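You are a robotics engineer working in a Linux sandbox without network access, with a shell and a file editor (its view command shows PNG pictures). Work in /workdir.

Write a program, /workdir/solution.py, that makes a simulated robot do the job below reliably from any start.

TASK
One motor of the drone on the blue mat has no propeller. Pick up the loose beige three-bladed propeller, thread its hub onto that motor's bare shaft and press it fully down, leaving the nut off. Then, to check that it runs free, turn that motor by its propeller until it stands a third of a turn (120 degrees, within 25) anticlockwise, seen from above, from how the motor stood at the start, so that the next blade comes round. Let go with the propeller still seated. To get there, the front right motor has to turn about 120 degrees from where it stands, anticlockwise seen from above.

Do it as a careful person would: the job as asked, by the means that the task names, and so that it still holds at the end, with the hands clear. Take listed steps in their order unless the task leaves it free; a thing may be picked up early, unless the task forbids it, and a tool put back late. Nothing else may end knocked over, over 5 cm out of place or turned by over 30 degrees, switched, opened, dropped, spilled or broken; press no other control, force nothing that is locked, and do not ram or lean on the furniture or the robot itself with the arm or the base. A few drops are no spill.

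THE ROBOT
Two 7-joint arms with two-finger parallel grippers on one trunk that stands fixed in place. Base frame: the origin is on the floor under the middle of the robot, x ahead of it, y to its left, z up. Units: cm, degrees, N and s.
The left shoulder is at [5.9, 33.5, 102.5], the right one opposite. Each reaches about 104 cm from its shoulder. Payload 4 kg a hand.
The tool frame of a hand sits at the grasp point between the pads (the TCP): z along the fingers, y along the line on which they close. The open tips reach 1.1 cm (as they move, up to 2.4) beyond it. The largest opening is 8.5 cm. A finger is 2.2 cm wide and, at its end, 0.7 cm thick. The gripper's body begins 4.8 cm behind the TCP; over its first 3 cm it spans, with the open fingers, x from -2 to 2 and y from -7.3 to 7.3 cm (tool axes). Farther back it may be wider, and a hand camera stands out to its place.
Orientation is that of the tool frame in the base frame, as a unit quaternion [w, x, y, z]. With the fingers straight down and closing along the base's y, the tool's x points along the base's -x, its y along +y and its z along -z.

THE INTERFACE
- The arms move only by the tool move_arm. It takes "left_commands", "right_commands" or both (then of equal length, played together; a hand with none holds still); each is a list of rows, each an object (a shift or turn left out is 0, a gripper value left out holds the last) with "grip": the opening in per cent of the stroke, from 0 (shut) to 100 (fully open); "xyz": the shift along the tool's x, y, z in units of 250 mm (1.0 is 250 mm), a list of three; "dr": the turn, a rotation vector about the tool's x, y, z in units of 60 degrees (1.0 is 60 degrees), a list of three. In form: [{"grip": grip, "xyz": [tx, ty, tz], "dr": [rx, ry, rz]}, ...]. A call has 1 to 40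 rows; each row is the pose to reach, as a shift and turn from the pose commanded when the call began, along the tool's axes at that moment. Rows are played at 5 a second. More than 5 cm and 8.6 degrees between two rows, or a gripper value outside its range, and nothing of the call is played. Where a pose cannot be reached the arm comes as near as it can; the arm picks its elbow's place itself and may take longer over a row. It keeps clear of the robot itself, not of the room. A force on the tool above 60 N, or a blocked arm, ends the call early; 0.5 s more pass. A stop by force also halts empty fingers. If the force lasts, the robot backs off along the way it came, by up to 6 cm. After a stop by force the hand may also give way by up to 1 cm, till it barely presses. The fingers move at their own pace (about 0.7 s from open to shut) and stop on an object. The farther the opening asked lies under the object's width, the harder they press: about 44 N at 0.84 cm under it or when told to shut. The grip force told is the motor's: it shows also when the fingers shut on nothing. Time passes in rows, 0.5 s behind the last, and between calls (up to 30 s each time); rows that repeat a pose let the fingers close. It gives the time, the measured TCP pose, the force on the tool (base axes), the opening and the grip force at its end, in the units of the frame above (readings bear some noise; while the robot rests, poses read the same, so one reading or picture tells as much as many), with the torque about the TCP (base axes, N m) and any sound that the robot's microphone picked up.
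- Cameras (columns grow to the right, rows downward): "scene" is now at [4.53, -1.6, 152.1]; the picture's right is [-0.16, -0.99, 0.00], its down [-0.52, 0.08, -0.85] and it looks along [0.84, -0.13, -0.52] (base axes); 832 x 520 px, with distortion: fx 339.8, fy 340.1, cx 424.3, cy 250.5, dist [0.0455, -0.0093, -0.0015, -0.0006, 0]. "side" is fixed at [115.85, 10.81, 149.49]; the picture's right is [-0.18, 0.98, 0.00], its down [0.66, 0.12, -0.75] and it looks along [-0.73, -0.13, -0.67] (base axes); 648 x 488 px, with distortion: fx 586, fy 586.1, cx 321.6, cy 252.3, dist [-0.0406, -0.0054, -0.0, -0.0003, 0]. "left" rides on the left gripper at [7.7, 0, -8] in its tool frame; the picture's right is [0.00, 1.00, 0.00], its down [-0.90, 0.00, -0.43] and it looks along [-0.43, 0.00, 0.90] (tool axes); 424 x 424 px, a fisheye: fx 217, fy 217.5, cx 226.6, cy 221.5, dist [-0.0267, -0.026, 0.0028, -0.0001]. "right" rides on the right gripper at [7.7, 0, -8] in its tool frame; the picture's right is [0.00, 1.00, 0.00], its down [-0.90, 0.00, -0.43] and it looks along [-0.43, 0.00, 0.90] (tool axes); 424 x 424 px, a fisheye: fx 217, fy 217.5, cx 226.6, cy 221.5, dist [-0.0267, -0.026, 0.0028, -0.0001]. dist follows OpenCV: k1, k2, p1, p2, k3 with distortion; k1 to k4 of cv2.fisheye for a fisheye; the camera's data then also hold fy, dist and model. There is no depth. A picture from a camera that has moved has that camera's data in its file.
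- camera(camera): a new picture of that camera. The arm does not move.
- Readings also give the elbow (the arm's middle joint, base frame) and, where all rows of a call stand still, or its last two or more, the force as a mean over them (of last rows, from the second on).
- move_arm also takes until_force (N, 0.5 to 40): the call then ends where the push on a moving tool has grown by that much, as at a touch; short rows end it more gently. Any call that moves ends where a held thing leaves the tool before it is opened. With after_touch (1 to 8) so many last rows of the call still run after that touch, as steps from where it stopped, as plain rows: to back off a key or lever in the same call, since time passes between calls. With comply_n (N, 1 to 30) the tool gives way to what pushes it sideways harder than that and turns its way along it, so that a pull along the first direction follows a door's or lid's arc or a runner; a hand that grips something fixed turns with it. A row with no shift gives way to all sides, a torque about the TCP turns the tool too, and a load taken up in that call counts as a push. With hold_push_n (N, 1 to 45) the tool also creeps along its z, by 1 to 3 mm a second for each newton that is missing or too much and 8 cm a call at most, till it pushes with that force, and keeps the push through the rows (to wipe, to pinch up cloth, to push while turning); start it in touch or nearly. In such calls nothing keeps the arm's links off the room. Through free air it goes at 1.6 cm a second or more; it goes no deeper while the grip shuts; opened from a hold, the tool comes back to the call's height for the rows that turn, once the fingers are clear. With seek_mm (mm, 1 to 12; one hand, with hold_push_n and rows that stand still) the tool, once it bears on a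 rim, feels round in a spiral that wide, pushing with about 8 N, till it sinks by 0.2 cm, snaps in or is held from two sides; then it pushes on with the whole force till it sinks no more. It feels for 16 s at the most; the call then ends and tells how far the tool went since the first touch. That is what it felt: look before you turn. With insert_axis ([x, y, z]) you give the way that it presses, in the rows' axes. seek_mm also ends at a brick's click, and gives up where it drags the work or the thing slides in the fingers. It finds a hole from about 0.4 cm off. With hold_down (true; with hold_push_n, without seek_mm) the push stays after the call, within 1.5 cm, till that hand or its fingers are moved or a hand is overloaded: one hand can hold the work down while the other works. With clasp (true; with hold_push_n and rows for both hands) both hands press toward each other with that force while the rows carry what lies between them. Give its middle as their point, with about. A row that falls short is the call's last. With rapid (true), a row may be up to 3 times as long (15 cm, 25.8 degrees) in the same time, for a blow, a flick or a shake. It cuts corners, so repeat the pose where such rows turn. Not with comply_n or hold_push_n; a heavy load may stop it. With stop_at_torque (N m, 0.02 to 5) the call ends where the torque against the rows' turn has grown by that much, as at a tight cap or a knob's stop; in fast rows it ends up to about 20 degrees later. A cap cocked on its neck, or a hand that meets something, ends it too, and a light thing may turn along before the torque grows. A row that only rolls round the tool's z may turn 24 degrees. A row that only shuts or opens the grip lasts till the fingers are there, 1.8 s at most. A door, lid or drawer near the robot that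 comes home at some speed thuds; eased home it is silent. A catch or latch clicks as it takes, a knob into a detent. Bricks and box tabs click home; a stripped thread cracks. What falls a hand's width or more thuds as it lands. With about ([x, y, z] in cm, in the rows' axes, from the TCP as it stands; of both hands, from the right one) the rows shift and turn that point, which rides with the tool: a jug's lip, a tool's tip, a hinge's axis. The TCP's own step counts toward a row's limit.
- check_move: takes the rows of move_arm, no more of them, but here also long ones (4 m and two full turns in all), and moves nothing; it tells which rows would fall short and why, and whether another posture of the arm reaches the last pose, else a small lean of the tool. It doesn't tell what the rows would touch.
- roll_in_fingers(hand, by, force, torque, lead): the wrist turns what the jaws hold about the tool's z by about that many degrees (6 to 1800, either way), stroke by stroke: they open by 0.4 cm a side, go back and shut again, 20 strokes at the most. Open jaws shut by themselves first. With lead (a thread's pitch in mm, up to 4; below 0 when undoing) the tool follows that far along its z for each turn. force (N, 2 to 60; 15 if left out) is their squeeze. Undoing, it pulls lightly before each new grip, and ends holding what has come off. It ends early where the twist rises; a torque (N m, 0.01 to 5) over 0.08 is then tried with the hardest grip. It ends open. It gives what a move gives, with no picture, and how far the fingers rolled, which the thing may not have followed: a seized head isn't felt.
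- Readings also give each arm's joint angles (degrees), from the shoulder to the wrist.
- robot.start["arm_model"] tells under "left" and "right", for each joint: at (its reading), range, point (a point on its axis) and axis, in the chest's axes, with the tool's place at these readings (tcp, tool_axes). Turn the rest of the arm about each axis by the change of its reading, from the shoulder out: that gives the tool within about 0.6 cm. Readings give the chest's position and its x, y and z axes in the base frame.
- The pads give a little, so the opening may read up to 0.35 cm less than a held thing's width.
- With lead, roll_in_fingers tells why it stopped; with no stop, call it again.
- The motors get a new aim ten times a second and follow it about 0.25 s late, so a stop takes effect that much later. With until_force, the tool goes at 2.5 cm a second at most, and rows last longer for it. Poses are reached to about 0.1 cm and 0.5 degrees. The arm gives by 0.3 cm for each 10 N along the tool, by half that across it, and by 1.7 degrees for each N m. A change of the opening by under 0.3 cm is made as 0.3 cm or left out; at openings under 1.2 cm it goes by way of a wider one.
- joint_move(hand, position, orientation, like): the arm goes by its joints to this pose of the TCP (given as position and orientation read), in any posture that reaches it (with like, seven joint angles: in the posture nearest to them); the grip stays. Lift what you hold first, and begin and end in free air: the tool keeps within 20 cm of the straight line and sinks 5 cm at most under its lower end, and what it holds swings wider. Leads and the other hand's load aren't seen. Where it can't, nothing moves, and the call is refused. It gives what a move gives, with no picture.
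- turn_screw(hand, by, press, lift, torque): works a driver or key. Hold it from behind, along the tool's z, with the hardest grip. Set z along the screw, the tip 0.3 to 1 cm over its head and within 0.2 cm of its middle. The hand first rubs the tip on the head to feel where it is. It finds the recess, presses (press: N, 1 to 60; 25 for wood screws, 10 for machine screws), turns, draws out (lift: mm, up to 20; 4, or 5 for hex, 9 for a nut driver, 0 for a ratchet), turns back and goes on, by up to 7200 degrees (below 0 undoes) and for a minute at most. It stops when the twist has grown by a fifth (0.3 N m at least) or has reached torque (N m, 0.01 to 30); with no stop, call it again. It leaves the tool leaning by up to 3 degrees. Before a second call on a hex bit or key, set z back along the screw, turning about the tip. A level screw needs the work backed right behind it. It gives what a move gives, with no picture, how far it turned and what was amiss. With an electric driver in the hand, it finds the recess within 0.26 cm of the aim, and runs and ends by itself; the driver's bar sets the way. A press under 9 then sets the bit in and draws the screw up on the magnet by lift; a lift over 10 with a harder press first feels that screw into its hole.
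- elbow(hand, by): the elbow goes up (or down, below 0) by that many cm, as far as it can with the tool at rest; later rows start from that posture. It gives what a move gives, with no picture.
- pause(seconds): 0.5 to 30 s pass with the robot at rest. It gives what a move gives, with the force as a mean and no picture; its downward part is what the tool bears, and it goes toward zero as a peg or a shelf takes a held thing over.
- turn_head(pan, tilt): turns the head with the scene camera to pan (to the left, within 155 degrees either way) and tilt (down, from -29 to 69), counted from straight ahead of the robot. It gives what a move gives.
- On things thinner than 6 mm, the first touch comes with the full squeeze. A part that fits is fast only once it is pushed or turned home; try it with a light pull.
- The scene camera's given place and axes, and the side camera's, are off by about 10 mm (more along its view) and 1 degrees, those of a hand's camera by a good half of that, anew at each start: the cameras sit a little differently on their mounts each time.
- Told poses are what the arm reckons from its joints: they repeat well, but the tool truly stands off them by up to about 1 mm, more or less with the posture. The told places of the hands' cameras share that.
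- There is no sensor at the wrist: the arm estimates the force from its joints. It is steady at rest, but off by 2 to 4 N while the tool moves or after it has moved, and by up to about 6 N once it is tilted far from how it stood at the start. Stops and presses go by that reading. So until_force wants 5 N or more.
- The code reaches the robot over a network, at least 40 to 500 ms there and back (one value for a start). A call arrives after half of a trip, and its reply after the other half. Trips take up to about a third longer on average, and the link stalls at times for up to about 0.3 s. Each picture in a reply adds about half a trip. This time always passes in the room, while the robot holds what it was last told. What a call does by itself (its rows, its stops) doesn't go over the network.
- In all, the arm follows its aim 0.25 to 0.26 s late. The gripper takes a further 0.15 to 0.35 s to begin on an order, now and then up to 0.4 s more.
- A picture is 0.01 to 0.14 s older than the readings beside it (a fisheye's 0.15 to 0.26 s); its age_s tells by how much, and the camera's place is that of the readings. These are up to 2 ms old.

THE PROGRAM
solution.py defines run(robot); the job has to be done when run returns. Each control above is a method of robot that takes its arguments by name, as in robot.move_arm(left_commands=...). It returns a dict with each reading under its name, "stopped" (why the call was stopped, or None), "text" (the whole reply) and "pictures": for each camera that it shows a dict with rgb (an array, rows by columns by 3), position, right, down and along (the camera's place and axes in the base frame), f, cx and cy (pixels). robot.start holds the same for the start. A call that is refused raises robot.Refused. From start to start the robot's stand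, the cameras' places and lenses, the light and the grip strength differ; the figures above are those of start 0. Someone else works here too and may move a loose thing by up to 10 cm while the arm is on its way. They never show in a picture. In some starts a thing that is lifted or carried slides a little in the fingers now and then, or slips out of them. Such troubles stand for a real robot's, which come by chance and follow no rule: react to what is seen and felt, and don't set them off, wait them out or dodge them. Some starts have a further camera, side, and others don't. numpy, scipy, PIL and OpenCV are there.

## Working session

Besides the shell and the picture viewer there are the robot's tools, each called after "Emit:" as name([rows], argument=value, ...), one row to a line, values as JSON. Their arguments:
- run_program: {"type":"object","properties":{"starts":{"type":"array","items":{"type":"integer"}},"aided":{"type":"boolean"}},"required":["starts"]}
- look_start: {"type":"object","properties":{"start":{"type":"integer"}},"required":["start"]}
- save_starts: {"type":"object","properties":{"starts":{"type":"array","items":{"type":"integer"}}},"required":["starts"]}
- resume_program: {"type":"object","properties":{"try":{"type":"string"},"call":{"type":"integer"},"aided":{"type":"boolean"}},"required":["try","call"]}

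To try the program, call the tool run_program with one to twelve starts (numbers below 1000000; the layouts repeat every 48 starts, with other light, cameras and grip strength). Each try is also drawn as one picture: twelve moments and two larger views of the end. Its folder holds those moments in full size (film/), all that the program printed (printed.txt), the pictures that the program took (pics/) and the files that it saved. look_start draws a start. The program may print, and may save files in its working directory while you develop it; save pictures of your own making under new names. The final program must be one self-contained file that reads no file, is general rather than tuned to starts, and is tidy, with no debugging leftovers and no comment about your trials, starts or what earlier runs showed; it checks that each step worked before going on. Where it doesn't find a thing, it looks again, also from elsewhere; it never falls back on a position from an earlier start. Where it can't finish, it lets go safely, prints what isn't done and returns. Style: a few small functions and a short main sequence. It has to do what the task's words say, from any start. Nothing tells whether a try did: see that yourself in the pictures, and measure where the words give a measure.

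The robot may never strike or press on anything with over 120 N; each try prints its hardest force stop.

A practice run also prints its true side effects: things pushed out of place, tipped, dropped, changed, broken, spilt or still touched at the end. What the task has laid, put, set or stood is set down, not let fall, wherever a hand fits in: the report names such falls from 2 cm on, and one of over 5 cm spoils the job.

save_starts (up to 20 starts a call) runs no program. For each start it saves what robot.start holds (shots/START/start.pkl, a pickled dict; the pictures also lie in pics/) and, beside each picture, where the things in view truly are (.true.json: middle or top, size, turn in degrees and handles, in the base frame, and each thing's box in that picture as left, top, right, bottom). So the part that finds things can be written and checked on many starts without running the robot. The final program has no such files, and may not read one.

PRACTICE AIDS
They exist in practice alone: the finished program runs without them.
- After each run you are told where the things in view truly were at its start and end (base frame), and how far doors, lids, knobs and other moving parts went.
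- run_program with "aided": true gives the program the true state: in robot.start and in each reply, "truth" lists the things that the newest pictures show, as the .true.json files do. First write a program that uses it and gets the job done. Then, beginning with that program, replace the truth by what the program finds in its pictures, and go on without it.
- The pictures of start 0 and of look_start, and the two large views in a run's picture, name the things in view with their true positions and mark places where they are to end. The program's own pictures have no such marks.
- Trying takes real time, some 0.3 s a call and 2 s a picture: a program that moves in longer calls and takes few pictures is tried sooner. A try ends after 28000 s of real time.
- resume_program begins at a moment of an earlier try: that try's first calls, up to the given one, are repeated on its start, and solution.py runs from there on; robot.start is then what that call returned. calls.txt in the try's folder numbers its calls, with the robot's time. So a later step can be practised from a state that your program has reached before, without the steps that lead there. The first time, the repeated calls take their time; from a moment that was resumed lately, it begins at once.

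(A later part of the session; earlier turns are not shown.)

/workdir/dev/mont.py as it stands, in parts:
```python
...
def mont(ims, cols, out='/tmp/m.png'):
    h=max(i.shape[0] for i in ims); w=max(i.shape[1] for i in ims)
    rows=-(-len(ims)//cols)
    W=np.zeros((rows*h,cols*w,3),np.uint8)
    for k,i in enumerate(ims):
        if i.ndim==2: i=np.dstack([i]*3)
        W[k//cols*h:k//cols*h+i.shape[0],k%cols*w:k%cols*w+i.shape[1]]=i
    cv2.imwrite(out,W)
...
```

Emit:
run_program(starts=[40,41,42,43,44,45,46,47,48,49,50,52])

```text
start 40: the program ran to its end; ended at 163 s after 101 calls; force stops 0; side effects: none; picture: runs/050_start40/film.png
truly, at the start (base frame, cm): front right motor middle [75.3, -13.0, 83.1], turned to -0.0 degrees (shut 0.0, open 360.0); propeller middle [62.3, -0.5, 80.4], turned -90.0 degrees
truly, at the end (base frame, cm): front right motor middle [75.3, -13.0, 83.1], turned to 122.2 degrees (shut 0.0, open 360.0); propeller middle [75.1, -11.6, 84.2], turned 14.0 degrees; front battery strap middle [84.1, -22.3, 86.5], turned to -0.1 degrees (shut -12.0, open 35.0); rear battery strap middle [86.7, -21.7, 86.5], turned to 0.0 degrees (shut -12.0, open 35.0); propeller nut middle [88.9, -13.3, 84.8], turned -90.0 degrees; racing drone middle [81.8, -22.2, 85.3], turned 117.0 degrees; propeller middle [89.7, -12.6, 84.2], turned -90.0 degrees; rear right motor middle [88.9, -13.3, 83.1], turned to -0.0 degrees (shut 0.0, open 360.0); solder reel middle [79.5, 7.0, 84.3], turned to -0.0 degrees (shut 0.0, open 360.0); propeller nut middle [74.8, -31.1, 84.8], turned -90.0 degrees; propeller middle [74.6, -32.5, 84.2], turned -90.0 degrees; printed camera mount middle [69.5, 7.0, 81.2], turned -90.0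 degrees; solder dispenser middle [78.6, 7.0, 82.9], turned -90.0 degrees; front left motor middle [74.8, -31.1, 83.1], turned to -0.0 degrees (shut 0.0, open 360.0); silicone work mat middle [84.8, -22.5, 80.8], turned -90.0 degrees; propeller nut middle [88.4, -31.4, 84.8], turned -90.0 degrees
truly, parts that move: front right motor turns from 0 (shut) to 360 (open) degrees: -0 at the start, -0.1 to 122.2 on the way, 122.2 at the end; front left motor turns from 0 (shut) to 360 (open) degrees: -0 at the start, -0 to -0 on the way, -0 at the end; solder reel turns from 0 (shut) to 360 (open) degrees: -0 at the start, -0 to -0 on the way, -0 at the end; front battery strap turns from -12 (shut) to 35 (open) degrees: -0 at the start, -0.1 to -0 on the way, -0.1 at the end; rear battery strap turns from -12 (shut) to 35 (open) degrees: 0 at the start, 0 to 0 on the way, 0 at the end; rear right motor turns from 0 (shut) to 360 (open) degrees: -0 at the start, -0 to -0 on the way, -0 at the end; rear left motor turns from 0 (shut) to 360 (open) degrees: -0 at the start, -0 to -0 on the way, -0 at the end; inner screw box lid turns from 0 (shut) to 150 (open) degrees: -0 at the start, -0 to -0 on the way, -0 at the end
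Done: the propeller is seated and the motor has turned by 122 degrees.

start 41: the program ran to its end; ended at 166 s after 94 calls; force stops 0; side effects: none; picture: runs/050_start41/film.png
truly, at the start (base frame, cm): front right motor middle [75.3, -8.0, 83.1], turned to -0.0 degrees (shut 0.0, open 360.0); propeller middle [62.3, 4.5, 80.4], turned -90.0 degrees; printed camera mount middle [69.5, 12.0, 81.2], turned -90.0 degrees; circuit board middle [70.0, 19.0, 80.6], turned -90.0 degrees; circuit board middle [70.0, 24.0, 80.6], turned -82.0 degrees
truly, at the end (base frame, cm): front right motor middle [75.3, -8.0, 83.1], turned to 118.2 degrees (shut 0.0, open 360.0); propeller middle [75.1, -6.6, 84.2], turned 16.0 degrees; front battery strap middle [84.1, -17.3, 86.5], turned to -0.0 degrees (shut -12.0, open 35.0); rear battery strap middle [86.7, -16.7, 86.5], turned to 0.0 degrees (shut -12.0, open 35.0); racing drone middle [81.8, -17.2, 85.3], turned 117.0 degrees; propeller nut middle [88.9, -8.3, 84.8], turned -90.0 degrees; propeller middle [89.7, -7.6, 84.2], turned -90.0 degrees; rear right motor middle [88.9, -8.3, 83.1], turned to -0.0 degrees (shut 0.0, open 360.0); solder reel middle [79.5, 12.0, 84.3], turned to -0.0 degrees (shut 0.0, open 360.0); propeller nut middle [74.8, -26.1, 84.8], turned -90.0 degrees; propeller middle [74.6, -27.5, 84.2], turned -90.0 degrees; printed camera mount middle [69.5, 12.0, 81.2], turned -90.0 degrees; front left motor middle [74.8, -26.1, 83.1], turned to -0.0 degrees (shut 0.0, open 360.0); solder dispenser middle [78.6, 12.0, 82.9], turned -90.0 degrees; silicone work mat middle [84.7, -17.5, 80.8], turned -90.0 degrees; propeller nut middle [93.7, -4.2, 81.0], turned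 -90.0 degrees
truly, parts that move: front right motor turns from 0 (shut) to 360 (open) degrees: -0 at the start, -0 to 118.2 on the way, 118.2 at the end; front left motor turns from 0 (shut) to 360 (open) degrees: -0 at the start, -0 to -0 on the way, -0 at the end; front battery strap turns from -12 (shut) to 35 (open) degrees: -0 at the start, -0 to -0 on the way, -0 at the end; rear battery strap turns from -12 (shut) to 35 (open) degrees: 0 at the start, 0 to 0 on the way, 0 at the end; solder reel turns from 0 (shut) to 360 (open) degrees: -0 at the start, -0 to -0 on the way, -0 at the end; rear right motor turns from 0 (shut) to 360 (open) degrees: -0 at the start, -0 to -0 on the way, -0 at the end; rear left motor turns from 0 (shut) to 360 (open) degrees: -0 at the start, -0 to -0 on the way, -0 at the end; inner screw box lid turns from 0 (shut) to 150 (open) degrees: -0 at the start, -0 to -0 on the way, -0 at the end
Done: the propeller is seated and the motor has turned by 119 degrees.

start 42: the program ran to its end; ended at 171 s after 92 calls; force stops 0; side effects: none; picture: runs/050_start42/film.png
truly, at the start (base frame, cm): front right motor middle [75.3, -13.0, 83.1], turned to -0.0 degrees (shut 0.0, open 360.0); propeller middle [62.3, -0.5, 80.4], turned -90.0 degrees; printed camera mount middle [69.5, 7.0, 81.2], turned -90.0 degrees; circuit board middle [70.0, 14.0, 80.6], turned -90.0 degrees; circuit board middle [70.0, 19.0, 80.6], turned -82.0 degrees; propeller nut middle [74.8, -31.1, 84.8], turned -90.0 degrees; propeller middle [74.6, -32.5, 84.2], turned -90.0 degrees; front left motor middle [74.8, -31.1, 83.1], turned to -0.0 degrees (shut 0.0, open 360.0); solder reel middle [79.5, 7.0, 84.3], turned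 to -0.0 degrees (shut 0.0, open 360.0); solder dispenser middle [78.6, 7.0, 82.9], turned -90.0 degrees
truly, at the end (base frame, cm): front right motor middle [75.2, -13.0, 83.1], turned to 120.6 degrees (shut 0.0, open 360.0); propeller middle [75.1, -11.7, 84.2], turned 13.0 degrees; front battery strap middle [84.1, -22.3, 86.5], turned to -0.1 degrees (shut -12.0, open 35.0); rear battery strap middle [86.6, -21.7, 86.5], turned to 0.0 degrees (shut -12.0, open 35.0); propeller nut middle [88.8, -13.3, 84.8], turned -90.0 degrees; racing drone middle [81.8, -22.2, 85.3], turned 117.0 degrees; propeller middle [89.7, -12.6, 84.2], turned -90.0 degrees; rear right motor middle [88.8, -13.3, 83.1], turned to -0.0 degrees (shut 0.0, open 360.0); solder reel middle [79.5, 7.0, 84.3], turned to -0.0 degrees (shut 0.0, open 360.0); propeller nut middle [74.8, -31.1, 84.8], turned -90.0 degrees; propeller middle [74.6, -32.5, 84.2], turned -90.0 degrees; printed camera mount middle [69.5, 7.0, 81.2], turned -90.0 degrees; solder dispenser middle [78.6, 7.0, 82.9], turned -90.0 degrees; front left motor middle [74.8, -31.1, 83.1], turned to -0.0 degrees (shut 0.0, open 360.0); silicone work mat middle [84.8, -22.5, 80.8], turned -90.0 degrees; propeller nut middle [93.7, -9.2, 81.0], turned -90.0 degrees
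truly, parts that move: front right motor turns from 0 (shut) to 360 (open) degrees: -0 at the start, -1.3 to 120.6 on the way, 120.6 at the end; front left motor turns from 0 (shut) to 360 (open) degrees: -0 at the start, -0 to -0 on the way, -0 at the end; solder reel turns from 0 (shut) to 360 (open) degrees: -0 at the start, -0 to -0 on the way, -0 at the end; front battery strap turns from -12 (shut) to 35 (open) degrees: -0 at the start, -0.1 to -0 on the way, -0.1 at the end; rear battery strap turns from -12 (shut) to 35 (open) degrees: 0 at the start, 0 to 0 on the way, 0 at the end; rear right motor turns from 0 (shut) to 360 (open) degrees: -0 at the start, -0 to -0 on the way, -0 at the end; rear left motor turns from 0 (shut) to 360 (open) degrees: -0 at the start, -0 to -0 on the way, 0 at the end; inner screw box lid turns from 0 (shut) to 150 (open) degrees: -0 at the start, -0 to -0 on the way, -0 at the end
Done: the propeller is seated and the motor has turned by 121 degrees.

start 43: the program ran to its end; ended at 168 s after 91 calls; force stops 0; side effects: none; picture: runs/050_start43/film.png
truly, at the start (base frame, cm): front right motor middle [75.3, -8.0, 83.1], turned to -0.0 degrees (shut 0.0, open 360.0); propeller middle [62.3, 4.5, 80.4], turned -90.0 degrees; printed camera mount middle [69.5, 12.0, 81.2], turned -90.0 degrees; circuit board middle [70.0, 19.0, 80.6], turned -90.0 degrees; circuit board middle [70.0, 24.0, 80.6], turned -82.0 degrees; solder reel middle [79.5, 12.0, 84.3], turned to -0.0 degrees (shut 0.0, open 360.0); solder dispenser middle [78.6, 12.0, 82.9], turned -90.0 degrees
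truly, at the end (base frame, cm): front right motor middle [75.3, -8.0, 83.1], turned to 119.1 degrees (shut 0.0, open 360.0); propeller middle [75.1, -6.6, 84.2], turned 15.0 degrees; front battery strap middle [84.1, -17.3, 86.5], turned to -0.0 degrees (shut -12.0, open 35.0); rear battery strap middle [86.7, -16.7, 86.5], turned to 0.0 degrees (shut -12.0, open 35.0); racing drone middle [81.8, -17.2, 85.3], turned 117.0 degrees; propeller middle [89.7, -7.6, 84.2], turned -90.0 degrees; rear right motor middle [88.9, -8.3, 83.1], turned to -0.0 degrees (shut 0.0, open 360.0); solder reel middle [79.5, 12.0, 84.3], turned to -0.0 degrees (shut 0.0, open 360.0); propeller nut middle [74.8, -26.1, 84.8], turned -90.0 degrees; propeller middle [74.6, -27.5, 84.2], turned -90.0 degrees; printed camera mount middle [69.5, 12.0, 81.2], turned -90.0 degrees; front left motor middle [74.8, -26.1, 83.1], turned to -0.0 degrees (shut 0.0, open 360.0); solder dispenser middle [78.6, 12.0, 82.9], turned -90.0 degrees; silicone work mat middle [84.8, -17.5, 80.8], turned -90.0 degrees; propeller nut middle [88.4, -26.4, 84.8], turned -90.0 degrees; propeller middle [87.7, -25.5, 84.2], turned -90.0 degrees
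truly, parts that move: front right motor turns from 0 (shut) to 360 (open) degrees: -0 at the start, -4.9 to 119.1 on the way, 119.1 at the end; solder reel turns from 0 (shut) to 360 (open) degrees: -0 at the start, -0 to -0 on the way, -0 at the end; front left motor turns from 0 (shut) to 360 (open) degrees: -0 at the start, -0 to -0 on the way, -0 at the end; front battery strap turns from -12 (shut) to 35 (open) degrees: -0 at the start, -0 to -0 on the way, -0 at the end; rear battery strap turns from -12 (shut) to 35 (open) degrees: 0 at the start, 0 to 0 on the way, 0 at the end; rear right motor turns from 0 (shut) to 360 (open) degrees: -0 at the start, -0 to -0 on the way, -0 at the end; rear left motor turns from 0 (shut) to 360 (open) degrees: -0 at the start, -0 to -0 on the way, -0 at the end; inner screw box lid turns from 0 (shut) to 150 (open) degrees: -0 at the start, -0 to -0 on the way, -0 at the end
Done: the propeller is seated and the motor has turned by 119 degrees.

start 44: the program ran to its end; ended at 144 s after 91 calls; force stops 0; side effects: none; picture: runs/050_start44/film.png
truly, at the start (base frame, cm): front right motor middle [75.3, -8.0, 83.1], turned to -0.0 degrees (shut 0.0, open 360.0); propeller middle [62.3, 4.5, 80.4], turned -90.0 degrees; printed camera mount middle [69.5, 12.0, 81.2], turned -90.0 degrees; circuit board middle [70.0, 19.0, 80.6], turned -90.0 degrees; circuit board middle [70.0, 24.0, 80.6], turned -82.0 degrees
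truly, at the end (base frame, cm): front right motor middle [75.2, -8.1, 83.1], turned to 116.4 degrees (shut 0.0, open 360.0); propeller middle [75.1, -6.7, 84.2], turned 13.0 degrees; front battery strap middle [84.1, -17.3, 86.5], turned to -0.1 degrees (shut -12.0, open 35.0); rear battery strap middle [86.6, -16.7, 86.5], turned to -0.0 degrees (shut -12.0, open 35.0); racing drone middle [81.8, -17.2, 85.3], turned 117.0 degrees; propeller middle [89.6, -7.6, 84.2], turned -90.0 degrees; rear right motor middle [88.8, -8.3, 83.1], turned to -0.0 degrees (shut 0.0, open 360.0); solder reel middle [79.5, 12.0, 84.3], turned to -0.0 degrees (shut 0.0, open 360.0); propeller nut middle [74.8, -26.1, 84.8], turned -90.0 degrees; propeller middle [74.6, -27.5, 84.2], turned -90.0 degrees; printed camera mount middle [69.5, 12.0, 81.2], turned -90.0 degrees; front left motor middle [74.8, -26.1, 83.1], turned to 0.0 degrees (shut 0.0, open 360.0); solder dispenser middle [78.6, 12.0, 82.9], turned -90.0 degrees; silicone work mat middle [84.7, -17.5, 80.8], turned -90.0 degrees; propeller nut middle [88.4, -26.4, 84.8], turned -90.0 degrees; propeller middle [87.6, -25.6, 84.2], turned -90.0 degrees
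truly, parts that move: front right motor turns from 0 (shut) to 360 (open) degrees: -0 at the start, -0.6 to 116.4 on the way, 116.4 at the end; front left motor turns from 0 (shut) to 360 (open) degrees: -0 at the start, -0 to -0 on the way, 0 at the end; front battery strap turns from -12 (shut) to 35 (open) degrees: -0 at the start, -0.1 to -0 on the way, -0.1 at the end; rear battery strap turns from -12 (shut) to 35 (open) degrees: 0 at the start, 0 to 0 on the way, -0 at the end; solder reel turns from 0 (shut) to 360 (open) degrees: -0 at the start, -0 to -0 on the way, -0 at the end; rear right motor turns from 0 (shut) to 360 (open) degrees: -0 at the start, -0 to -0 on the way, -0 at the end; rear left motor turns from 0 (shut) to 360 (open) degrees: -0 at the start, -0 to -0 on the way, -0 at the end; inner screw box lid turns from 0 (shut) to 150 (open) degrees: -0 at the start, -0 to -0 on the way, -0 at the end
Done: the propeller is seated and the motor has turned by 117 degrees.

start 45: the program ran to its end; ended at 172 s after 94 calls; force stops 0; side effects: none; picture: runs/050_start45/film.png
truly, at the start (base frame, cm): front right motor middle [75.3, -8.0, 83.1], turned to -0.0 degrees (shut 0.0, open 360.0); propeller middle [62.3, 4.5, 80.4], turned -90.0 degrees; printed camera mount middle [69.5, 12.0, 81.2], turned -90.0 degrees; circuit board middle [70.0, 19.0, 80.6], turned -90.0 degrees; circuit board middle [70.0, 24.0, 80.6], turned -82.0 degrees; propeller middle [74.6, -27.5, 84.2], turned -90.0 degrees
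truly, at the end (base frame, cm): front right motor middle [75.3, -8.0, 83.1], turned to 120.2 degrees (shut 0.0, open 360.0); propeller middle [75.1, -6.6, 84.2], turned 14.0 degrees; front battery strap middle [84.1, -17.3, 86.5], turned to -0.0 degrees (shut -12.0, open 35.0); rear battery strap middle [86.7, -16.7, 86.5], turned to 0.0 degrees (shut -12.0, open 35.0); racing drone middle [81.8, -17.2, 85.3], turned 117.0 degrees; propeller middle [89.7, -7.6, 84.2], turned -90.0 degrees; rear right motor middle [88.9, -8.3, 83.1], turned to -0.0 degrees (shut 0.0, open 360.0); solder reel middle [79.5, 12.0, 84.3], turned to -0.0 degrees (shut 0.0, open 360.0); propeller nut middle [74.8, -26.1, 84.8], turned -90.0 degrees; propeller middle [74.6, -27.5, 84.2], turned -90.0 degrees; printed camera mount middle [69.5, 12.0, 81.2], turned -90.0 degrees; front left motor middle [74.8, -26.1, 83.1], turned to -0.0 degrees (shut 0.0, open 360.0); solder dispenser middle [78.6, 12.0, 82.9], turned -90.0 degrees; silicone work mat middle [84.8, -17.5, 80.8], turned -90.0 degrees; propeller nut middle [88.4, -26.4, 84.8], turned -90.0 degrees; propeller middle [87.7, -25.6, 84.2], turned -90.0 degrees
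truly, parts that move: front right motor turns from 0 (shut) to 360 (open) degrees: -0 at the start, -2.8 to 120.2 on the way, 120.2 at the end; front left motor turns from 0 (shut) to 360 (open) degrees: -0 at the start, -0 to -0 on the way, -0 at the end; front battery strap turns from -12 (shut) to 35 (open) degrees: -0 at the start, -0 to -0 on the way, -0 at the end; rear battery strap turns from -12 (shut) to 35 (open) degrees: 0 at the start, 0 to 0 on the way, 0 at the end; solder reel turns from 0 (shut) to 360 (open) degrees: -0 at the start, -0 to -0 on the way, -0 at the end; rear right motor turns from 0 (shut) to 360 (open) degrees: -0 at the start, -0 to -0 on the way, -0 at the end; rear left motor turns from 0 (shut) to 360 (open) degrees: -0 at the start, -0 to -0 on the way, -0 at the end; inner screw box lid turns from 0 (shut) to 150 (open) degrees: -0 at the start, -0 to -0 on the way, -0 at the end
Done: the propeller is seated and the motor has turned by 120 degrees.

start 46: the program ran to its end; ended at 143 s after 92 calls; force stops 0; side effects: none; picture: runs/050_start46/film.png
truly, at the start (base frame, cm): front right motor middle [75.3, -8.0, 83.1], turned to -0.0 degrees (shut 0.0, open 360.0); propeller nut middle [74.8, -26.1, 84.8], turned -90.0 degrees; propeller middle [74.6, -27.5, 84.2], turned -90.0 degrees; propeller middle [62.3, 4.5, 80.4], turned -90.0 degrees
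truly, at the end (base frame, cm): front right motor middle [75.2, -8.0, 83.1], turned to 117.0 degrees (shut 0.0, open 360.0); propeller middle [75.1, -6.6, 84.2], turned 15.0 degrees; front battery strap middle [84.1, -17.3, 86.5], turned to -0.1 degrees (shut -12.0, open 35.0); rear battery strap middle [86.6, -16.7, 86.5], turned to 0.0 degrees (shut -12.0, open 35.0); racing drone middle [81.8, -17.2, 85.3], turned 117.0 degrees; propeller middle [89.7, -7.6, 84.2], turned -90.0 degrees; rear right motor middle [88.8, -8.3, 83.1], turned to 0.0 degrees (shut 0.0, open 360.0); solder reel middle [79.5, 12.0, 84.3], turned to -0.0 degrees (shut 0.0, open 360.0); brass insert middle [69.5, 12.0, 82.2], slid to 0.0 (shut 0.0, open 0.5); propeller nut middle [74.8, -26.1, 84.8], turned -90.0 degrees; propeller middle [74.6, -27.4, 84.2], turned -90.0 degrees; printed camera mount middle [69.5, 12.0, 81.2], turned -90.0 degrees; front left motor middle [74.8, -26.1, 83.1], turned to 0.0 degrees (shut 0.0, open 360.0); solder dispenser middle [78.6, 12.0, 82.9], turned -90.0 degrees; silicone work mat middle [84.8, -17.5, 80.8], turned -90.0 degrees; propeller nut middle [88.4, -26.4, 84.8], turned -90.0 degrees
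truly, parts that move: front right motor turns from 0 (shut) to 360 (open) degrees: -0 at the start, -0 to 117 on the way, 117 at the end; front left motor turns from 0 (shut) to 360 (open) degrees: -0 at the start, -0 to -0 on the way, 0 at the end; brass insert slides from 0 (shut) to 5 (open) mm: 0 at the start, 0 to 0 on the way, 0 at the end; front battery strap turns from -12 (shut) to 35 (open) degrees: -0 at the start, -0.1 to -0 on the way, -0.1 at the end; rear battery strap turns from -12 (shut) to 35 (open) degrees: 0 at the start, 0 to 0 on the way, 0 at the end; solder reel turns from 0 (shut) to 360 (open) degrees: -0 at the start, -0 to -0 on the way, -0 at the end; rear right motor turns from 0 (shut) to 360 (open) degrees: -0 at the start, -0 to -0 on the way, 0 at the end; rear left motor turns from 0 (shut) to 360 (open) degrees: -0 at the start, -0 to -0 on the way, -0 at the end
Done: the propeller is seated and the motor has turned by 118 degrees.

start 47: the program ran to its end; ended at 174 s after 100 calls; force stops 0; side effects: none; picture: runs/050_start47/film.png
truly, at the start (base frame, cm): front right motor middle [75.3, -8.0, 83.1], turned to -0.0 degrees (shut 0.0, open 360.0); propeller middle [74.6, -27.5, 84.2], turned -90.0 degrees; front left motor middle [74.8, -26.1, 83.1], turned to -0.0 degrees (shut 0.0, open 360.0); propeller middle [62.3, 4.5, 80.4], turned -90.0 degrees
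truly, at the end (base frame, cm): front right motor middle [75.3, -8.0, 83.1], turned to 120.0 degrees (shut 0.0, open 360.0); propeller middle [75.0, -6.7, 84.2], turned 20.0 degrees; front battery strap middle [84.1, -17.3, 86.5], turned to -0.0 degrees (shut -12.0, open 35.0); rear battery strap middle [86.7, -16.7, 86.5], turned to 0.0 degrees (shut -12.0, open 35.0); racing drone middle [81.8, -17.2, 85.3], turned 117.0 degrees; propeller middle [89.7, -7.6, 84.2], turned -90.0 degrees; rear right motor middle [88.9, -8.3, 83.1], turned to -0.0 degrees (shut 0.0, open 360.0); solder reel middle [79.5, 12.0, 84.3], turned to -0.0 degrees (shut 0.0, open 360.0); propeller nut middle [74.8, -26.1, 84.8], turned -90.0 degrees; propeller middle [74.6, -27.5, 84.2], turned -90.0 degrees; printed camera mount middle [69.5, 12.0, 81.2], turned -90.0 degrees; front left motor middle [74.8, -26.1, 83.1], turned to -0.0 degrees (shut 0.0, open 360.0); solder dispenser middle [78.6, 12.0, 82.9], turned -90.0 degrees; silicone work mat middle [84.8, -17.5, 80.8], turned -90.0 degrees; propeller nut middle [88.4, -26.4, 84.8], turned -90.0 degrees; propeller middle [87.7, -25.6, 84.2], turned -90.0 degrees
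truly, parts that move: front right motor turns from 0 (shut) to 360 (open) degrees: -0 at the start, -3.3 to 120 on the way, 120 at the end; front left motor turns from 0 (shut) to 360 (open) degrees: -0 at the start, -0 to -0 on the way, -0 at the end; front battery strap turns from -12 (shut) to 35 (open) degrees: -0 at the start, -0 to -0 on the way, -0 at the end; rear battery strap turns from -12 (shut) to 35 (open) degrees: 0 at the start, 0 to 0 on the way, 0 at the end; solder reel turns from 0 (shut) to 360 (open) degrees: -0 at the start, -0 to -0 on the way, -0 at the end; rear right motor turns from 0 (shut) to 360 (open) degrees: -0 at the start, -0 to -0 on the way, -0 at the end; rear left motor turns from 0 (shut) to 360 (open) degrees: -0 at the start, -0 to -0 on the way, -0 at the end; inner screw box lid turns from 0 (shut) to 150 (open) degrees: -0 at the start, -0 to -0 on the way, -0 at the end
Done: the propeller is seated and the motor has turned by 120 degrees.

start 48: the program ran to its end; ended at 146 s after 91 calls; force stops 0; side effects: none; picture: runs/050_start48/film.png
truly, at the start (base frame, cm): front right motor middle [80.3, -8.0, 83.1], turned to -0.0 degrees (shut 0.0, open 360.0); propeller middle [67.3, 4.5, 80.4], turned -90.0 degrees; printed camera mount middle [74.5, 12.0, 81.2], turned -90.0 degrees; circuit board middle [75.0, 19.0, 80.6], turned -90.0 degrees; circuit board middle [75.0, 24.0, 80.6], turned -82.0 degrees
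truly, at the end (base frame, cm): front right motor middle [80.3, -7.9, 83.1], turned to 120.2 degrees (shut 0.0, open 360.0); propeller middle [80.1, -6.6, 84.2], turned 16.0 degrees; front battery strap middle [89.1, -17.2, 86.5], turned to -0.1 degrees (shut -12.0, open 35.0); rear battery strap middle [91.6, -16.7, 86.5], turned to 0.0 degrees (shut -12.0, open 35.0); racing drone middle [86.8, -17.2, 85.3], turned 116.0 degrees; propeller nut middle [93.9, -8.3, 84.8], turned -90.0 degrees; propeller middle [94.7, -7.6, 84.2], turned -90.0 degrees; rear right motor middle [93.9, -8.3, 83.1], turned to 0.0 degrees (shut 0.0, open 360.0); solder reel middle [84.5, 12.0, 84.3], turned to -0.0 degrees (shut 0.0, open 360.0); propeller nut middle [79.7, -26.0, 84.8], turned -90.0 degrees; propeller middle [79.5, -27.4, 84.2], turned -90.0 degrees; printed camera mount middle [74.5, 12.0, 81.2], turned -90.0 degrees; front left motor middle [79.7, -26.0, 83.1], turned to 0.0 degrees (shut 0.0, open 360.0); solder dispenser middle [83.6, 12.0, 82.9], turned -90.0 degrees; silicone work mat middle [89.7, -17.5, 80.8], turned -90.0 degrees; propeller nut middle [98.7, -4.2, 81.0], turned -90.0 degrees
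truly, parts that move: front right motor turns from 0 (shut) to 360 (open) degrees: -0 at the start, -5.5 to 120.2 on the way, 120.2 at the end; front left motor turns from 0 (shut) to 360 (open) degrees: -0 at the start, -0 to -0 on the way, 0 at the end; front battery strap turns from -12 (shut) to 35 (open) degrees: -0 at the start, -0.1 to -0 on the way, -0.1 at the end; rear battery strap turns from -12 (shut) to 35 (open) degrees: 0 at the start, 0 to 0 on the way, 0 at the end; solder reel turns from 0 (shut) to 360 (open) degrees: -0 at the start, -0 to -0 on the way, -0 at the end; rear right motor turns from 0 (shut) to 360 (open) degrees: -0 at the start, -0 to -0 on the way, 0 at the end; rear left motor turns from 0 (shut) to 360 (open) degrees: -0 at the start, -0 to -0 on the way, 0 at the end; inner screw box lid turns from 0 (shut) to 150 (open) degrees: -0 at the start, -0 to -0 on the way, -0 at the end
Done: the propeller is seated and the motor has turned by 121 degrees.

start 49: the program ran to its end; ended at 147 s after 92 calls; force stops 0; side effects: none; picture: runs/050_start49/film.png
truly, at the start (base frame, cm): front right motor middle [80.3, -3.0, 83.1], turned to -0.0 degrees (shut 0.0, open 360.0); propeller middle [67.3, 9.5, 80.4], turned -90.0 degrees
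truly, at the end (base frame, cm): front right motor middle [80.3, -3.0, 83.1], turned to 119.5 degrees (shut 0.0, open 360.0); propeller middle [80.1, -1.6, 84.2], turned 15.0 degrees; front battery strap middle [89.1, -12.3, 86.5], turned to -0.0 degrees (shut -12.0, open 35.0); rear battery strap middle [91.7, -11.7, 86.5], turned to 0.0 degrees (shut -12.0, open 35.0); racing drone middle [86.8, -12.2, 85.3], turned 117.0 degrees; propeller middle [94.7, -2.6, 84.2], turned -90.0 degrees; rear right motor middle [93.9, -3.3, 83.1], turned to -0.0 degrees (shut 0.0, open 360.0); solder reel middle [84.5, 17.0, 84.3], turned to -0.0 degrees (shut 0.0, open 360.0); brass insert middle [74.5, 17.0, 82.2], slid to 0.0 (shut 0.0, open 0.5); propeller nut middle [79.8, -21.1, 84.8], turned -90.0 degrees; propeller middle [79.6, -22.4, 84.2], turned -90.0 degrees; printed camera mount middle [74.5, 17.0, 81.2], turned -90.0 degrees; front left motor middle [79.8, -21.1, 83.1], turned to -0.0 degrees (shut 0.0, open 360.0); solder dispenser middle [83.6, 17.0, 82.9], turned -90.0 degrees; silicone work mat middle [89.8, -12.5, 80.8], turned -90.0 degrees; propeller nut middle [93.4, -21.4, 84.8], turned -90.0 degrees
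truly, parts that move: front right motor turns from 0 (shut) to 360 (open) degrees: -0 at the start, -2 to 119.5 on the way, 119.5 at the end; front left motor turns from 0 (shut) to 360 (open) degrees: -0 at the start, -0 to -0 on the way, -0 at the end; front battery strap turns from -12 (shut) to 35 (open) degrees: -0 at the start, -0 to -0 on the way, -0 at the end; brass insert slides from 0 (shut) to 5 (open) mm: 0 at the start, 0 to 0 on the way, 0 at the end; rear battery strap turns from -12 (shut) to 35 (open) degrees: 0 at the start, 0 to 0 on the way, 0 at the end; solder reel turns from 0 (shut) to 360 (open) degrees: -0 at the start, -0 to -0 on the way, -0 at the end; rear right motor turns from 0 (shut) to 360 (open) degrees: -0 at the start, -0 to -0 on the way, -0 at the end; rear left motor turns from 0 (shut) to 360 (open) degrees: -0 at the start, -0 to -0 on the way, -0 at the end
Done: the propeller is seated and the motor has turned by 120 degrees.

start 50: the program ran to its end; ended at 181 s after 101 calls; force stops 0; side effects: none; picture: runs/050_start50/film.png
truly, at the start (base frame, cm): front right motor middle [75.3, -3.0, 83.1], turned to -0.0 degrees (shut 0.0, open 360.0); propeller middle [62.3, 9.5, 80.4], turned -90.0 degrees; printed camera mount middle [69.5, 17.0, 81.2], turned -90.0 degrees; propeller nut middle [74.8, -21.1, 84.8], turned -90.0 degrees; circuit board middle [70.0, 24.0, 80.6], turned -90.0 degrees; propeller middle [74.6, -22.5, 84.2], turned -90.0 degrees; front left motor middle [74.8, -21.1, 83.1], turned to -0.0 degrees (shut 0.0, open 360.0); circuit board middle [70.0, 29.0, 80.6], turned -82.0 degrees
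truly, at the end (base frame, cm): front right motor middle [75.3, -3.0, 83.1], turned to 119.8 degrees (shut 0.0, open 360.0); propeller middle [75.0, -1.7, 84.2], turned 19.0 degrees; front battery strap middle [84.1, -12.3, 86.5], turned to -0.0 degrees (shut -12.0, open 35.0); rear battery strap middle [86.7, -11.7, 86.5], turned to 0.0 degrees (shut -12.0, open 35.0); racing drone middle [81.8, -12.2, 85.3], turned 117.0 degrees; propeller nut middle [88.9, -3.3, 84.8], turned -90.0 degrees; propeller middle [89.7, -2.6, 84.2], turned -90.0 degrees; rear right motor middle [88.9, -3.3, 83.1], turned to -0.0 degrees (shut 0.0, open 360.0); solder reel middle [79.5, 17.0, 84.3], turned to -0.0 degrees (shut 0.0, open 360.0); propeller nut middle [74.8, -21.1, 84.8], turned -90.0 degrees; propeller middle [74.6, -22.5, 84.2], turned -90.0 degrees; printed camera mount middle [69.5, 17.0, 81.2], turned -90.0 degrees; front left motor middle [74.8, -21.1, 83.1], turned to -0.0 degrees (shut 0.0, open 360.0); solder dispenser middle [78.6, 17.0, 82.9], turned -90.0 degrees; silicone work mat middle [84.8, -12.5, 80.8], turned -90.0 degrees; propeller nut middle [88.4, -21.4, 84.8], turned -90.0 degrees
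truly, parts that move: front right motor turns from 0 (shut) to 360 (open) degrees: -0 at the start, -2.3 to 119.8 on the way, 119.8 at the end; front left motor turns from 0 (shut) to 360 (open) degrees: -0 at the start, -0 to -0 on the way, -0 at the end; front battery strap turns from -12 (shut) to 35 (open) degrees: -0 at the start, -0 to -0 on the way, -0 at the end; rear battery strap turns from -12 (shut) to 35 (open) degrees: 0 at the start, 0 to 0 on the way, 0 at the end; rear right motor turns from 0 (shut) to 360 (open) degrees: -0 at the start, -0 to -0 on the way, -0 at the end; solder reel turns from 0 (shut) to 360 (open) degrees: -0 at the start, -0 to -0 on the way, -0 at the end; rear left motor turns from 0 (shut) to 360 (open) degrees: -0 at the start, -0 to -0 on the way, -0 at the end; inner screw box lid turns from 0 (shut) to 150 (open) degrees: -0 at the start, -0 to -0 on the way, -0 at the end
Done: the propeller is seated and the motor has turned by 120 degrees.

start 52: the program ran to its end; ended at 165 s after 91 calls; force stops 0; side effects: none; picture: runs/050_start52/film.png
truly, at the start (base frame, cm): front right motor middle [75.3, -8.0, 83.1], turned to -0.0 degrees (shut 0.0, open 360.0); propeller middle [62.3, 4.5, 80.4], turned -90.0 degrees; printed camera mount middle [69.5, 12.0, 81.2], turned -90.0 degrees; circuit board middle [70.0, 19.0, 80.6], turned -90.0 degrees; circuit board middle [70.0, 24.0, 80.6], turned -82.0 degrees
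truly, at the end (base frame, cm): front right motor middle [75.3, -8.0, 83.1], turned to 119.5 degrees (shut 0.0, open 360.0); propeller middle [75.1, -6.7, 84.2], turned 18.0 degrees; front battery strap middle [84.1, -17.3, 86.5], turned to -0.0 degrees (shut -12.0, open 35.0); rear battery strap middle [86.7, -16.7, 86.5], turned to 0.0 degrees (shut -12.0, open 35.0); racing drone middle [81.8, -17.2, 85.3], turned 117.0 degrees; propeller middle [89.7, -7.6, 84.2], turned -90.0 degrees; rear right motor middle [88.9, -8.3, 83.1], turned to -0.0 degrees (shut 0.0, open 360.0); solder reel middle [79.5, 12.0, 84.3], turned to -0.0 degrees (shut 0.0, open 360.0); propeller nut middle [74.8, -26.1, 84.8], turned -90.0 degrees; propeller middle [74.6, -27.5, 84.2], turned -90.0 degrees; printed camera mount middle [69.5, 12.0, 81.2], turned -90.0 degrees; front left motor middle [74.8, -26.1, 83.1], turned to -0.0 degrees (shut 0.0, open 360.0); solder dispenser middle [78.6, 12.0, 82.9], turned -90.0 degrees; silicone work mat middle [84.8, -17.5, 80.8], turned -90.0 degrees; propeller nut middle [88.4, -26.4, 84.8], turned -90.0 degrees; propeller middle [87.7, -25.6, 84.2], turned -90.0 degrees
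truly, parts that move: front right motor turns from 0 (shut) to 360 (open) degrees: -0 at the start, -0 to 119.5 on the way, 119.5 at the end; front left motor turns from 0 (shut) to 360 (open) degrees: -0 at the start, -0 to -0 on the way, -0 at the end; front battery strap turns from -12 (shut) to 35 (open) degrees: -0 at the start, -0 to -0 on the way, -0 at the end; rear battery strap turns from -12 (shut) to 35 (open) degrees: 0 at the start, 0 to 0 on the way, 0 at the end; solder reel turns from 0 (shut) to 360 (open) degrees: -0 at the start, -0 to -0 on the way, -0 at the end; rear right motor turns from 0 (shut) to 360 (open) degrees: -0 at the start, -0 to -0 on the way, -0 at the end; rear left motor turns from 0 (shut) to 360 (open) degrees: -0 at the start, -0 to -0 on the way, -0 at the end; inner screw box lid turns from 0 (shut) to 150 (open) degrees: -0 at the start, -0 to -0 on the way, -0 at the end
Done: the propeller is seated and the motor has turned by 120 degrees.
```

```bash
cd /workdir; for d in runs/050_*; do echo "$d snap:$(grep -ci snap $d/calls.txt) left:$(grep -ci 'left the tool' $d/calls.txt) thud:$(grep -ci thud $d/calls.txt)"; done; sed -n 60,66p runs/050_start40/calls.txt | cut -c1-260
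```

```text
runs/050_start40 snap:0 left:0 thud:0
runs/050_start41 snap:0 left:0 thud:0
runs/050_start42 snap:0 left:0 thud:0
runs/050_start43 snap:0 left:0 thud:0
runs/050_start44 snap:0 left:0 thud:0
runs/050_start45 snap:0 left:0 thud:0
runs/050_start46 snap:0 left:0 thud:0
runs/050_start47 snap:0 left:0 thud:0
runs/050_start48 snap:0 left:0 thud:0
runs/050_start49 snap:0 left:0 thud:0
runs/050_start50 snap:0 left:0 thud:0
runs/050_start52 snap:0 left:0 thud:0
60 93.6 s move_arm
61 97.7 s move_arm
62 98.5 s move_arm
63 100.0 s move_arm
64 100.1 s camera
65 101.8 s move_arm
66 101.9 s camera
```

View /workdir/runs/050_start47/film.png

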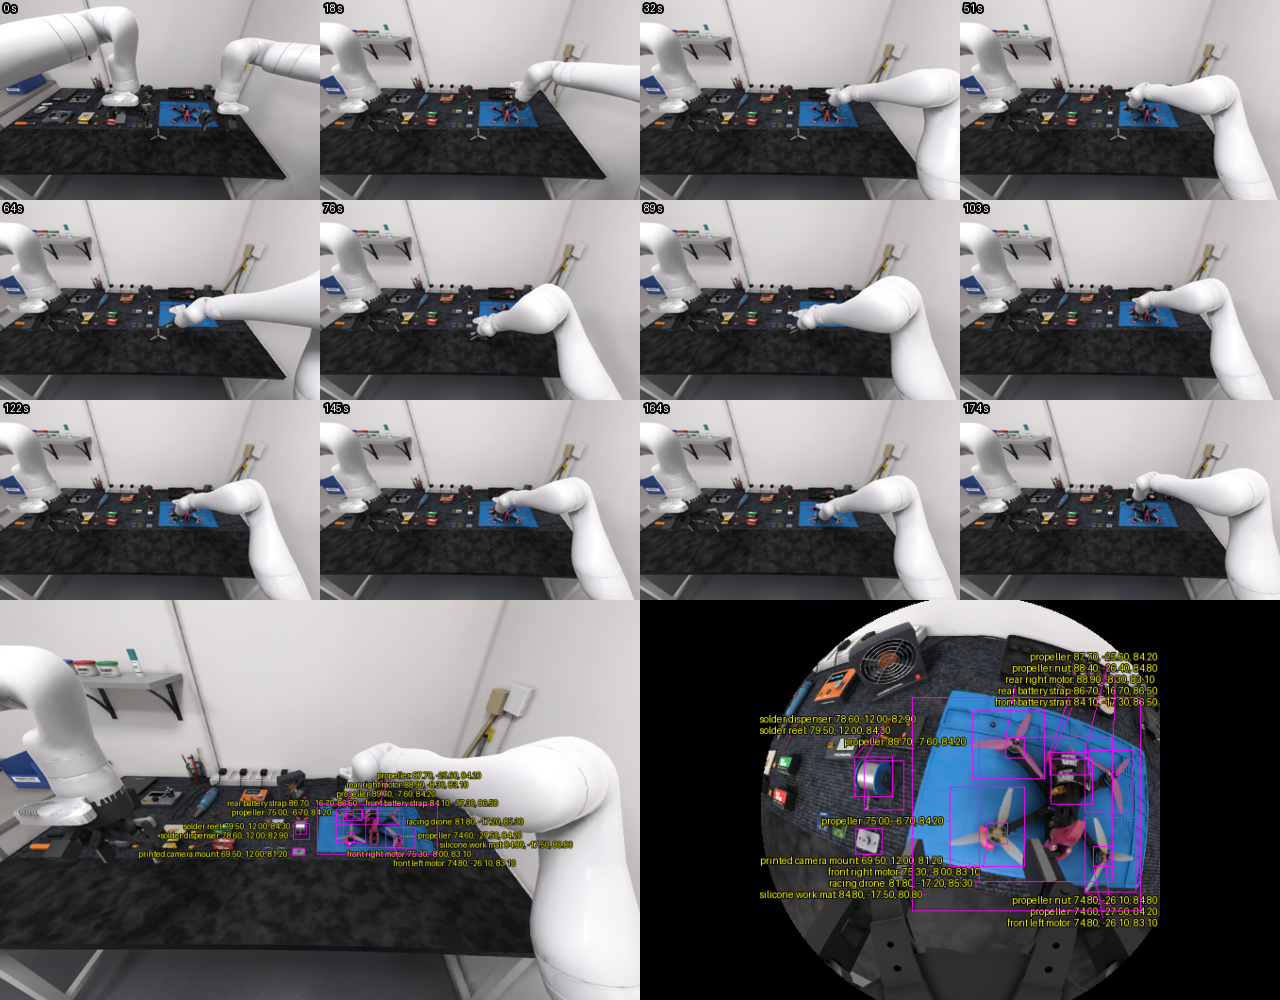

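Emit:
run_program(starts=[20,23,30,36])

```text
start 20: the program ran to its end; ended at 155 s after 91 calls; force stops 0; side effects: none; picture: runs/051_start20/film.png
truly, at the start (base frame, cm): front right motor middle [80.3, -8.0, 83.1], turned to -0.0 degrees (shut 0.0, open 360.0)
truly, at the end (base frame, cm): front right motor middle [80.3, -8.0, 83.1], turned to 117.3 degrees (shut 0.0, open 360.0); propeller middle [80.2, -6.6, 84.2], turned 13.0 degrees; front battery strap middle [89.1, -17.3, 86.5], turned to -0.0 degrees (shut -12.0, open 35.0); rear battery strap middle [91.7, -16.7, 86.5], turned to 0.0 degrees (shut -12.0, open 35.0); racing drone middle [86.8, -17.2, 85.3], turned 117.0 degrees; propeller middle [94.7, -7.6, 84.2], turned -90.0 degrees; rear right motor middle [93.9, -8.3, 83.1], turned to -0.0 degrees (shut 0.0, open 360.0); solder reel middle [84.5, 12.0, 84.3], turned to -0.0 degrees (shut 0.0, open 360.0); brass insert middle [74.5, 12.0, 82.2], slid to 0.0 (shut 0.0, open 0.5); propeller nut middle [79.8, -26.1, 84.8], turned -90.0 degrees; propeller middle [79.6, -27.5, 84.2], turned -90.0 degrees; printed camera mount middle [74.5, 12.0, 81.2], turned -90.0 degrees; front left motor middle [79.8, -26.1, 83.1], turned to -0.0 degrees (shut 0.0, open 360.0); solder dispenser middle [83.6, 12.0, 82.9], turned -90.0 degrees; silicone work mat middle [89.8, -17.5, 80.8], turned -90.0 degrees; propeller nut middle [93.4, -26.4, 84.8], turned -90.0 degrees
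truly, parts that move: front right motor turns from 0 (shut) to 360 (open) degrees: -0 at the start, -0 to 117.3 on the way, 117.3 at the end; front left motor turns from 0 (shut) to 360 (open) degrees: -0 at the start, -0 to -0 on the way, -0 at the end; brass insert slides from 0 (shut) to 5 (open) mm: 0 at the start, 0 to 0 on the way, 0 at the end; front battery strap turns from -12 (shut) to 35 (open) degrees: -0 at the start, -0 to -0 on the way, -0 at the end; rear battery strap turns from -12 (shut) to 35 (open) degrees: 0 at the start, 0 to 0 on the way, 0 at the end; solder reel turns from 0 (shut) to 360 (open) degrees: -0 at the start, -0 to -0 on the way, -0 at the end; rear right motor turns from 0 (shut) to 360 (open) degrees: -0 at the start, -0 to -0 on the way, -0 at the end; rear left motor turns from 0 (shut) to 360 (open) degrees: -0 at the start, -0 to -0 on the way, -0 at the end
Done: the propeller is seated and the motor has turned by 117 degrees.

start 23: the program ran to its end; ended at 284 s after 170 calls; force stops 0; side effects: none; picture: runs/051_start23/film.png
truly, at the start (base frame, cm): front right motor middle [75.3, -13.0, 83.1], turned to -0.0 degrees (shut 0.0, open 360.0); propeller middle [62.3, -0.5, 80.4], turned -90.0 degrees
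truly, at the end (base frame, cm): front right motor middle [75.3, -13.0, 83.1], turned to 119.6 degrees (shut 0.0, open 360.0); propeller middle [75.0, -11.7, 84.2], turned 18.0 degrees; front battery strap middle [84.1, -22.3, 86.5], turned to -0.0 degrees (shut -12.0, open 35.0); rear battery strap middle [86.7, -21.7, 86.5], turned to 0.0 degrees (shut -12.0, open 35.0); racing drone middle [81.8, -22.2, 85.3], turned 117.0 degrees; propeller middle [89.7, -12.6, 84.2], turned -90.0 degrees; rear right motor middle [88.9, -13.3, 83.1], turned to 0.0 degrees (shut 0.0, open 360.0); solder reel middle [79.5, 7.0, 84.3], turned to -0.0 degrees (shut 0.0, open 360.0); brass insert middle [69.5, 7.0, 82.2], slid to 0.0 (shut 0.0, open 0.5); propeller nut middle [74.8, -31.1, 84.8], turned -90.0 degrees; printed camera mount middle [69.5, 7.0, 81.2], turned -90.0 degrees; propeller middle [74.6, -32.5, 84.2], turned -90.0 degrees; solder dispenser middle [78.6, 7.0, 82.9], turned -90.0 degrees; front left motor middle [74.8, -31.1, 83.1], turned to -0.0 degrees (shut 0.0, open 360.0); silicone work mat middle [84.7, -22.5, 80.8], turned -90.0 degrees; propeller nut middle [88.4, -31.4, 84.8], turned -90.0 degrees
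truly, parts that move: front right motor turns from 0 (shut) to 360 (open) degrees: -0 at the start, -6.7 to 119.6 on the way, 119.6 at the end; brass insert slides from 0 (shut) to 5 (open) mm: 0 at the start, 0 to 0 on the way, 0 at the end; solder reel turns from 0 (shut) to 360 (open) degrees: -0 at the start, -0 to -0 on the way, -0 at the end; front left motor turns from 0 (shut) to 360 (open) degrees: -0 at the start, -0 to -0 on the way, -0 at the end; front battery strap turns from -12 (shut) to 35 (open) degrees: -0 at the start, -0 to -0 on the way, -0 at the end; rear battery strap turns from -12 (shut) to 35 (open) degrees: 0 at the start, 0 to 0 on the way, 0 at the end; rear right motor turns from 0 (shut) to 360 (open) degrees: -0 at the start, -0 to -0 on the way, 0 at the end; rear left motor turns from 0 (shut) to 360 (open) degrees: -0 at the start, -0 to -0 on the way, -0 at the end
Done: the propeller is seated and the motor has turned by 120 degrees.

start 30: the program ran to its end; ended at 167 s after 101 calls; force stops 0; side effects: none; picture: runs/051_start30/film.png
truly, at the start (base frame, cm): front right motor middle [80.3, -8.0, 83.1], turned to -0.0 degrees (shut 0.0, open 360.0); propeller middle [67.3, 4.5, 80.4], turned -90.0 degrees; printed camera mount middle [74.5, 12.0, 81.2], turned -90.0 degrees; circuit board middle [75.0, 19.0, 80.6], turned -90.0 degrees; circuit board middle [75.0, 24.0, 80.6], turned -82.0 degrees
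truly, at the end (base frame, cm): front right motor middle [80.3, -8.0, 83.1], turned to 119.3 degrees (shut 0.0, open 360.0); propeller middle [80.2, -6.6, 84.2], turned 10.0 degrees; front battery strap middle [89.1, -17.3, 86.5], turned to -0.0 degrees (shut -12.0, open 35.0); rear battery strap middle [91.7, -16.7, 86.5], turned to 0.0 degrees (shut -12.0, open 35.0); racing drone middle [86.8, -17.2, 85.3], turned 117.0 degrees; propeller middle [94.7, -7.6, 84.2], turned -90.0 degrees; rear right motor middle [93.9, -8.3, 83.1], turned to -0.0 degrees (shut 0.0, open 360.0); solder reel middle [84.5, 12.0, 84.3], turned to -0.0 degrees (shut 0.0, open 360.0); propeller nut middle [79.8, -26.1, 84.8], turned -90.0 degrees; propeller middle [79.6, -27.5, 84.2], turned -90.0 degrees; printed camera mount middle [74.5, 12.0, 81.2], turned -90.0 degrees; front left motor middle [79.8, -26.1, 83.1], turned to -0.0 degrees (shut 0.0, open 360.0); solder dispenser middle [83.6, 12.0, 82.9], turned -90.0 degrees; silicone work mat middle [89.8, -17.5, 80.8], turned -90.0 degrees; propeller middle [92.7, -25.6, 84.2], turned -90.0 degrees; circuit board middle [75.0, 19.0, 80.6], turned -90.0 degrees
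truly, parts that move: front right motor turns from 0 (shut) to 360 (open) degrees: -0 at the start, -4.6 to 119.3 on the way, 119.3 at the end; front left motor turns from 0 (shut) to 360 (open) degrees: -0 at the start, -0 to -0 on the way, -0 at the end; front battery strap turns from -12 (shut) to 35 (open) degrees: -0 at the start, -0 to -0 on the way, -0 at the end; rear battery strap turns from -12 (shut) to 35 (open) degrees: 0 at the start, 0 to 0 on the way, 0 at the end; solder reel turns from 0 (shut) to 360 (open) degrees: -0 at the start, -0 to -0 on the way, -0 at the end; rear right motor turns from 0 (shut) to 360 (open) degrees: -0 at the start, -0 to -0 on the way, -0 at the end; rear left motor turns from 0 (shut) to 360 (open) degrees: -0 at the start, -0 to -0 on the way, -0 at the end; inner screw box lid turns from 0 (shut) to 150 (open) degrees: -0 at the start, -0 to -0 on the way, -0 at the end
Done: the propeller is seated and the motor has turned by 120 degrees.

start 36: the program ran to its end; ended at 150 s after 92 calls; force stops 0; side effects: none; picture: runs/051_start36/film.png
truly, at the start (base frame, cm): front right motor middle [75.3, -3.0, 83.1], turned to -0.0 degrees (shut 0.0, open 360.0); propeller middle [62.3, 9.5, 80.4], turned -90.0 degrees; printed camera mount middle [69.5, 17.0, 81.2], turned -90.0 degrees; propeller middle [74.6, -22.5, 84.2], turned -90.0 degrees; circuit board middle [70.0, 24.0, 80.6], turned -90.0 degrees; front left motor middle [74.8, -21.1, 83.1], turned to -0.0 degrees (shut 0.0, open 360.0); circuit board middle [70.0, 29.0, 80.6], turned -82.0 degrees
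truly, at the end (base frame, cm): front right motor middle [75.3, -3.0, 83.1], turned to 121.7 degrees (shut 0.0, open 360.0); propeller middle [75.0, -1.7, 84.2], turned 21.0 degrees; front battery strap middle [84.1, -12.3, 86.5], turned to -0.0 degrees (shut -12.0, open 35.0); rear battery strap middle [86.6, -11.7, 86.5], turned to 0.0 degrees (shut -12.0, open 35.0); racing drone middle [81.8, -12.2, 85.3], turned 117.0 degrees; propeller nut middle [88.9, -3.3, 84.8], turned -90.0 degrees; propeller middle [89.7, -2.6, 84.2], turned -90.0 degrees; rear right motor middle [88.9, -3.3, 83.1], turned to -0.0 degrees (shut 0.0, open 360.0); solder reel middle [79.5, 17.0, 84.3], turned to -0.0 degrees (shut 0.0, open 360.0); propeller nut middle [74.8, -21.1, 84.8], turned -90.0 degrees; propeller middle [74.6, -22.5, 84.2], turned -90.0 degrees; printed camera mount middle [69.5, 17.0, 81.2], turned -90.0 degrees; front left motor middle [74.8, -21.1, 83.1], turned to 0.0 degrees (shut 0.0, open 360.0); solder dispenser middle [78.6, 17.0, 82.9], turned -90.0 degrees; silicone work mat middle [84.8, -12.5, 80.8], turned -90.0 degrees; propeller nut middle [88.4, -21.4, 84.8], turned -90.0 degrees
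truly, parts that move: front right motor turns from 0 (shut) to 360 (open) degrees: -0 at the start, -1.1 to 121.7 on the way, 121.7 at the end; front left motor turns from 0 (shut) to 360 (open) degrees: -0 at the start, -0 to -0 on the way, 0 at the end; front battery strap turns from -12 (shut) to 35 (open) degrees: -0 at the start, -0 to -0 on the way, -0 at the end; rear battery strap turns from -12 (shut) to 35 (open) degrees: 0 at the start, 0 to 0 on the way, 0 at the end; rear right motor turns from 0 (shut) to 360 (open) degrees: -0 at the start, -0 to -0 on the way, -0 at the end; rear left motor turns from 0 (shut) to 360 (open) degrees: -0 at the start, -0 to -0 on the way, 0 at the end; solder reel turns from 0 (shut) to 360 (open) degrees: -0 at the start, -0 to -0 on the way, -0 at the end; inner screw box lid turns from 0 (shut) to 150 (open) degrees: -0 at the start, -0 to -0 on the way, -0 at the end
Done: the propeller is seated and the motor has turned by 122 degrees.
```

```bash
cd /workdir; ls runs/051_start23/pics/*right.png | wc -l; python3 - <<'P'
import glob,cv2,sys
sys.path.insert(0,'dev'); from mont import mont
F=sorted(glob.glob('runs/051_start23/pics/*right.png'))[19:43:2]
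mont([cv2.putText(cv2.resize(cv2.imread(f)[120:380,100:360],(230,230)),f.split('/')[-1][:3],(4,16),0,.55,(0,255,0),2) for f in F],4)
P
```

```text
54
```

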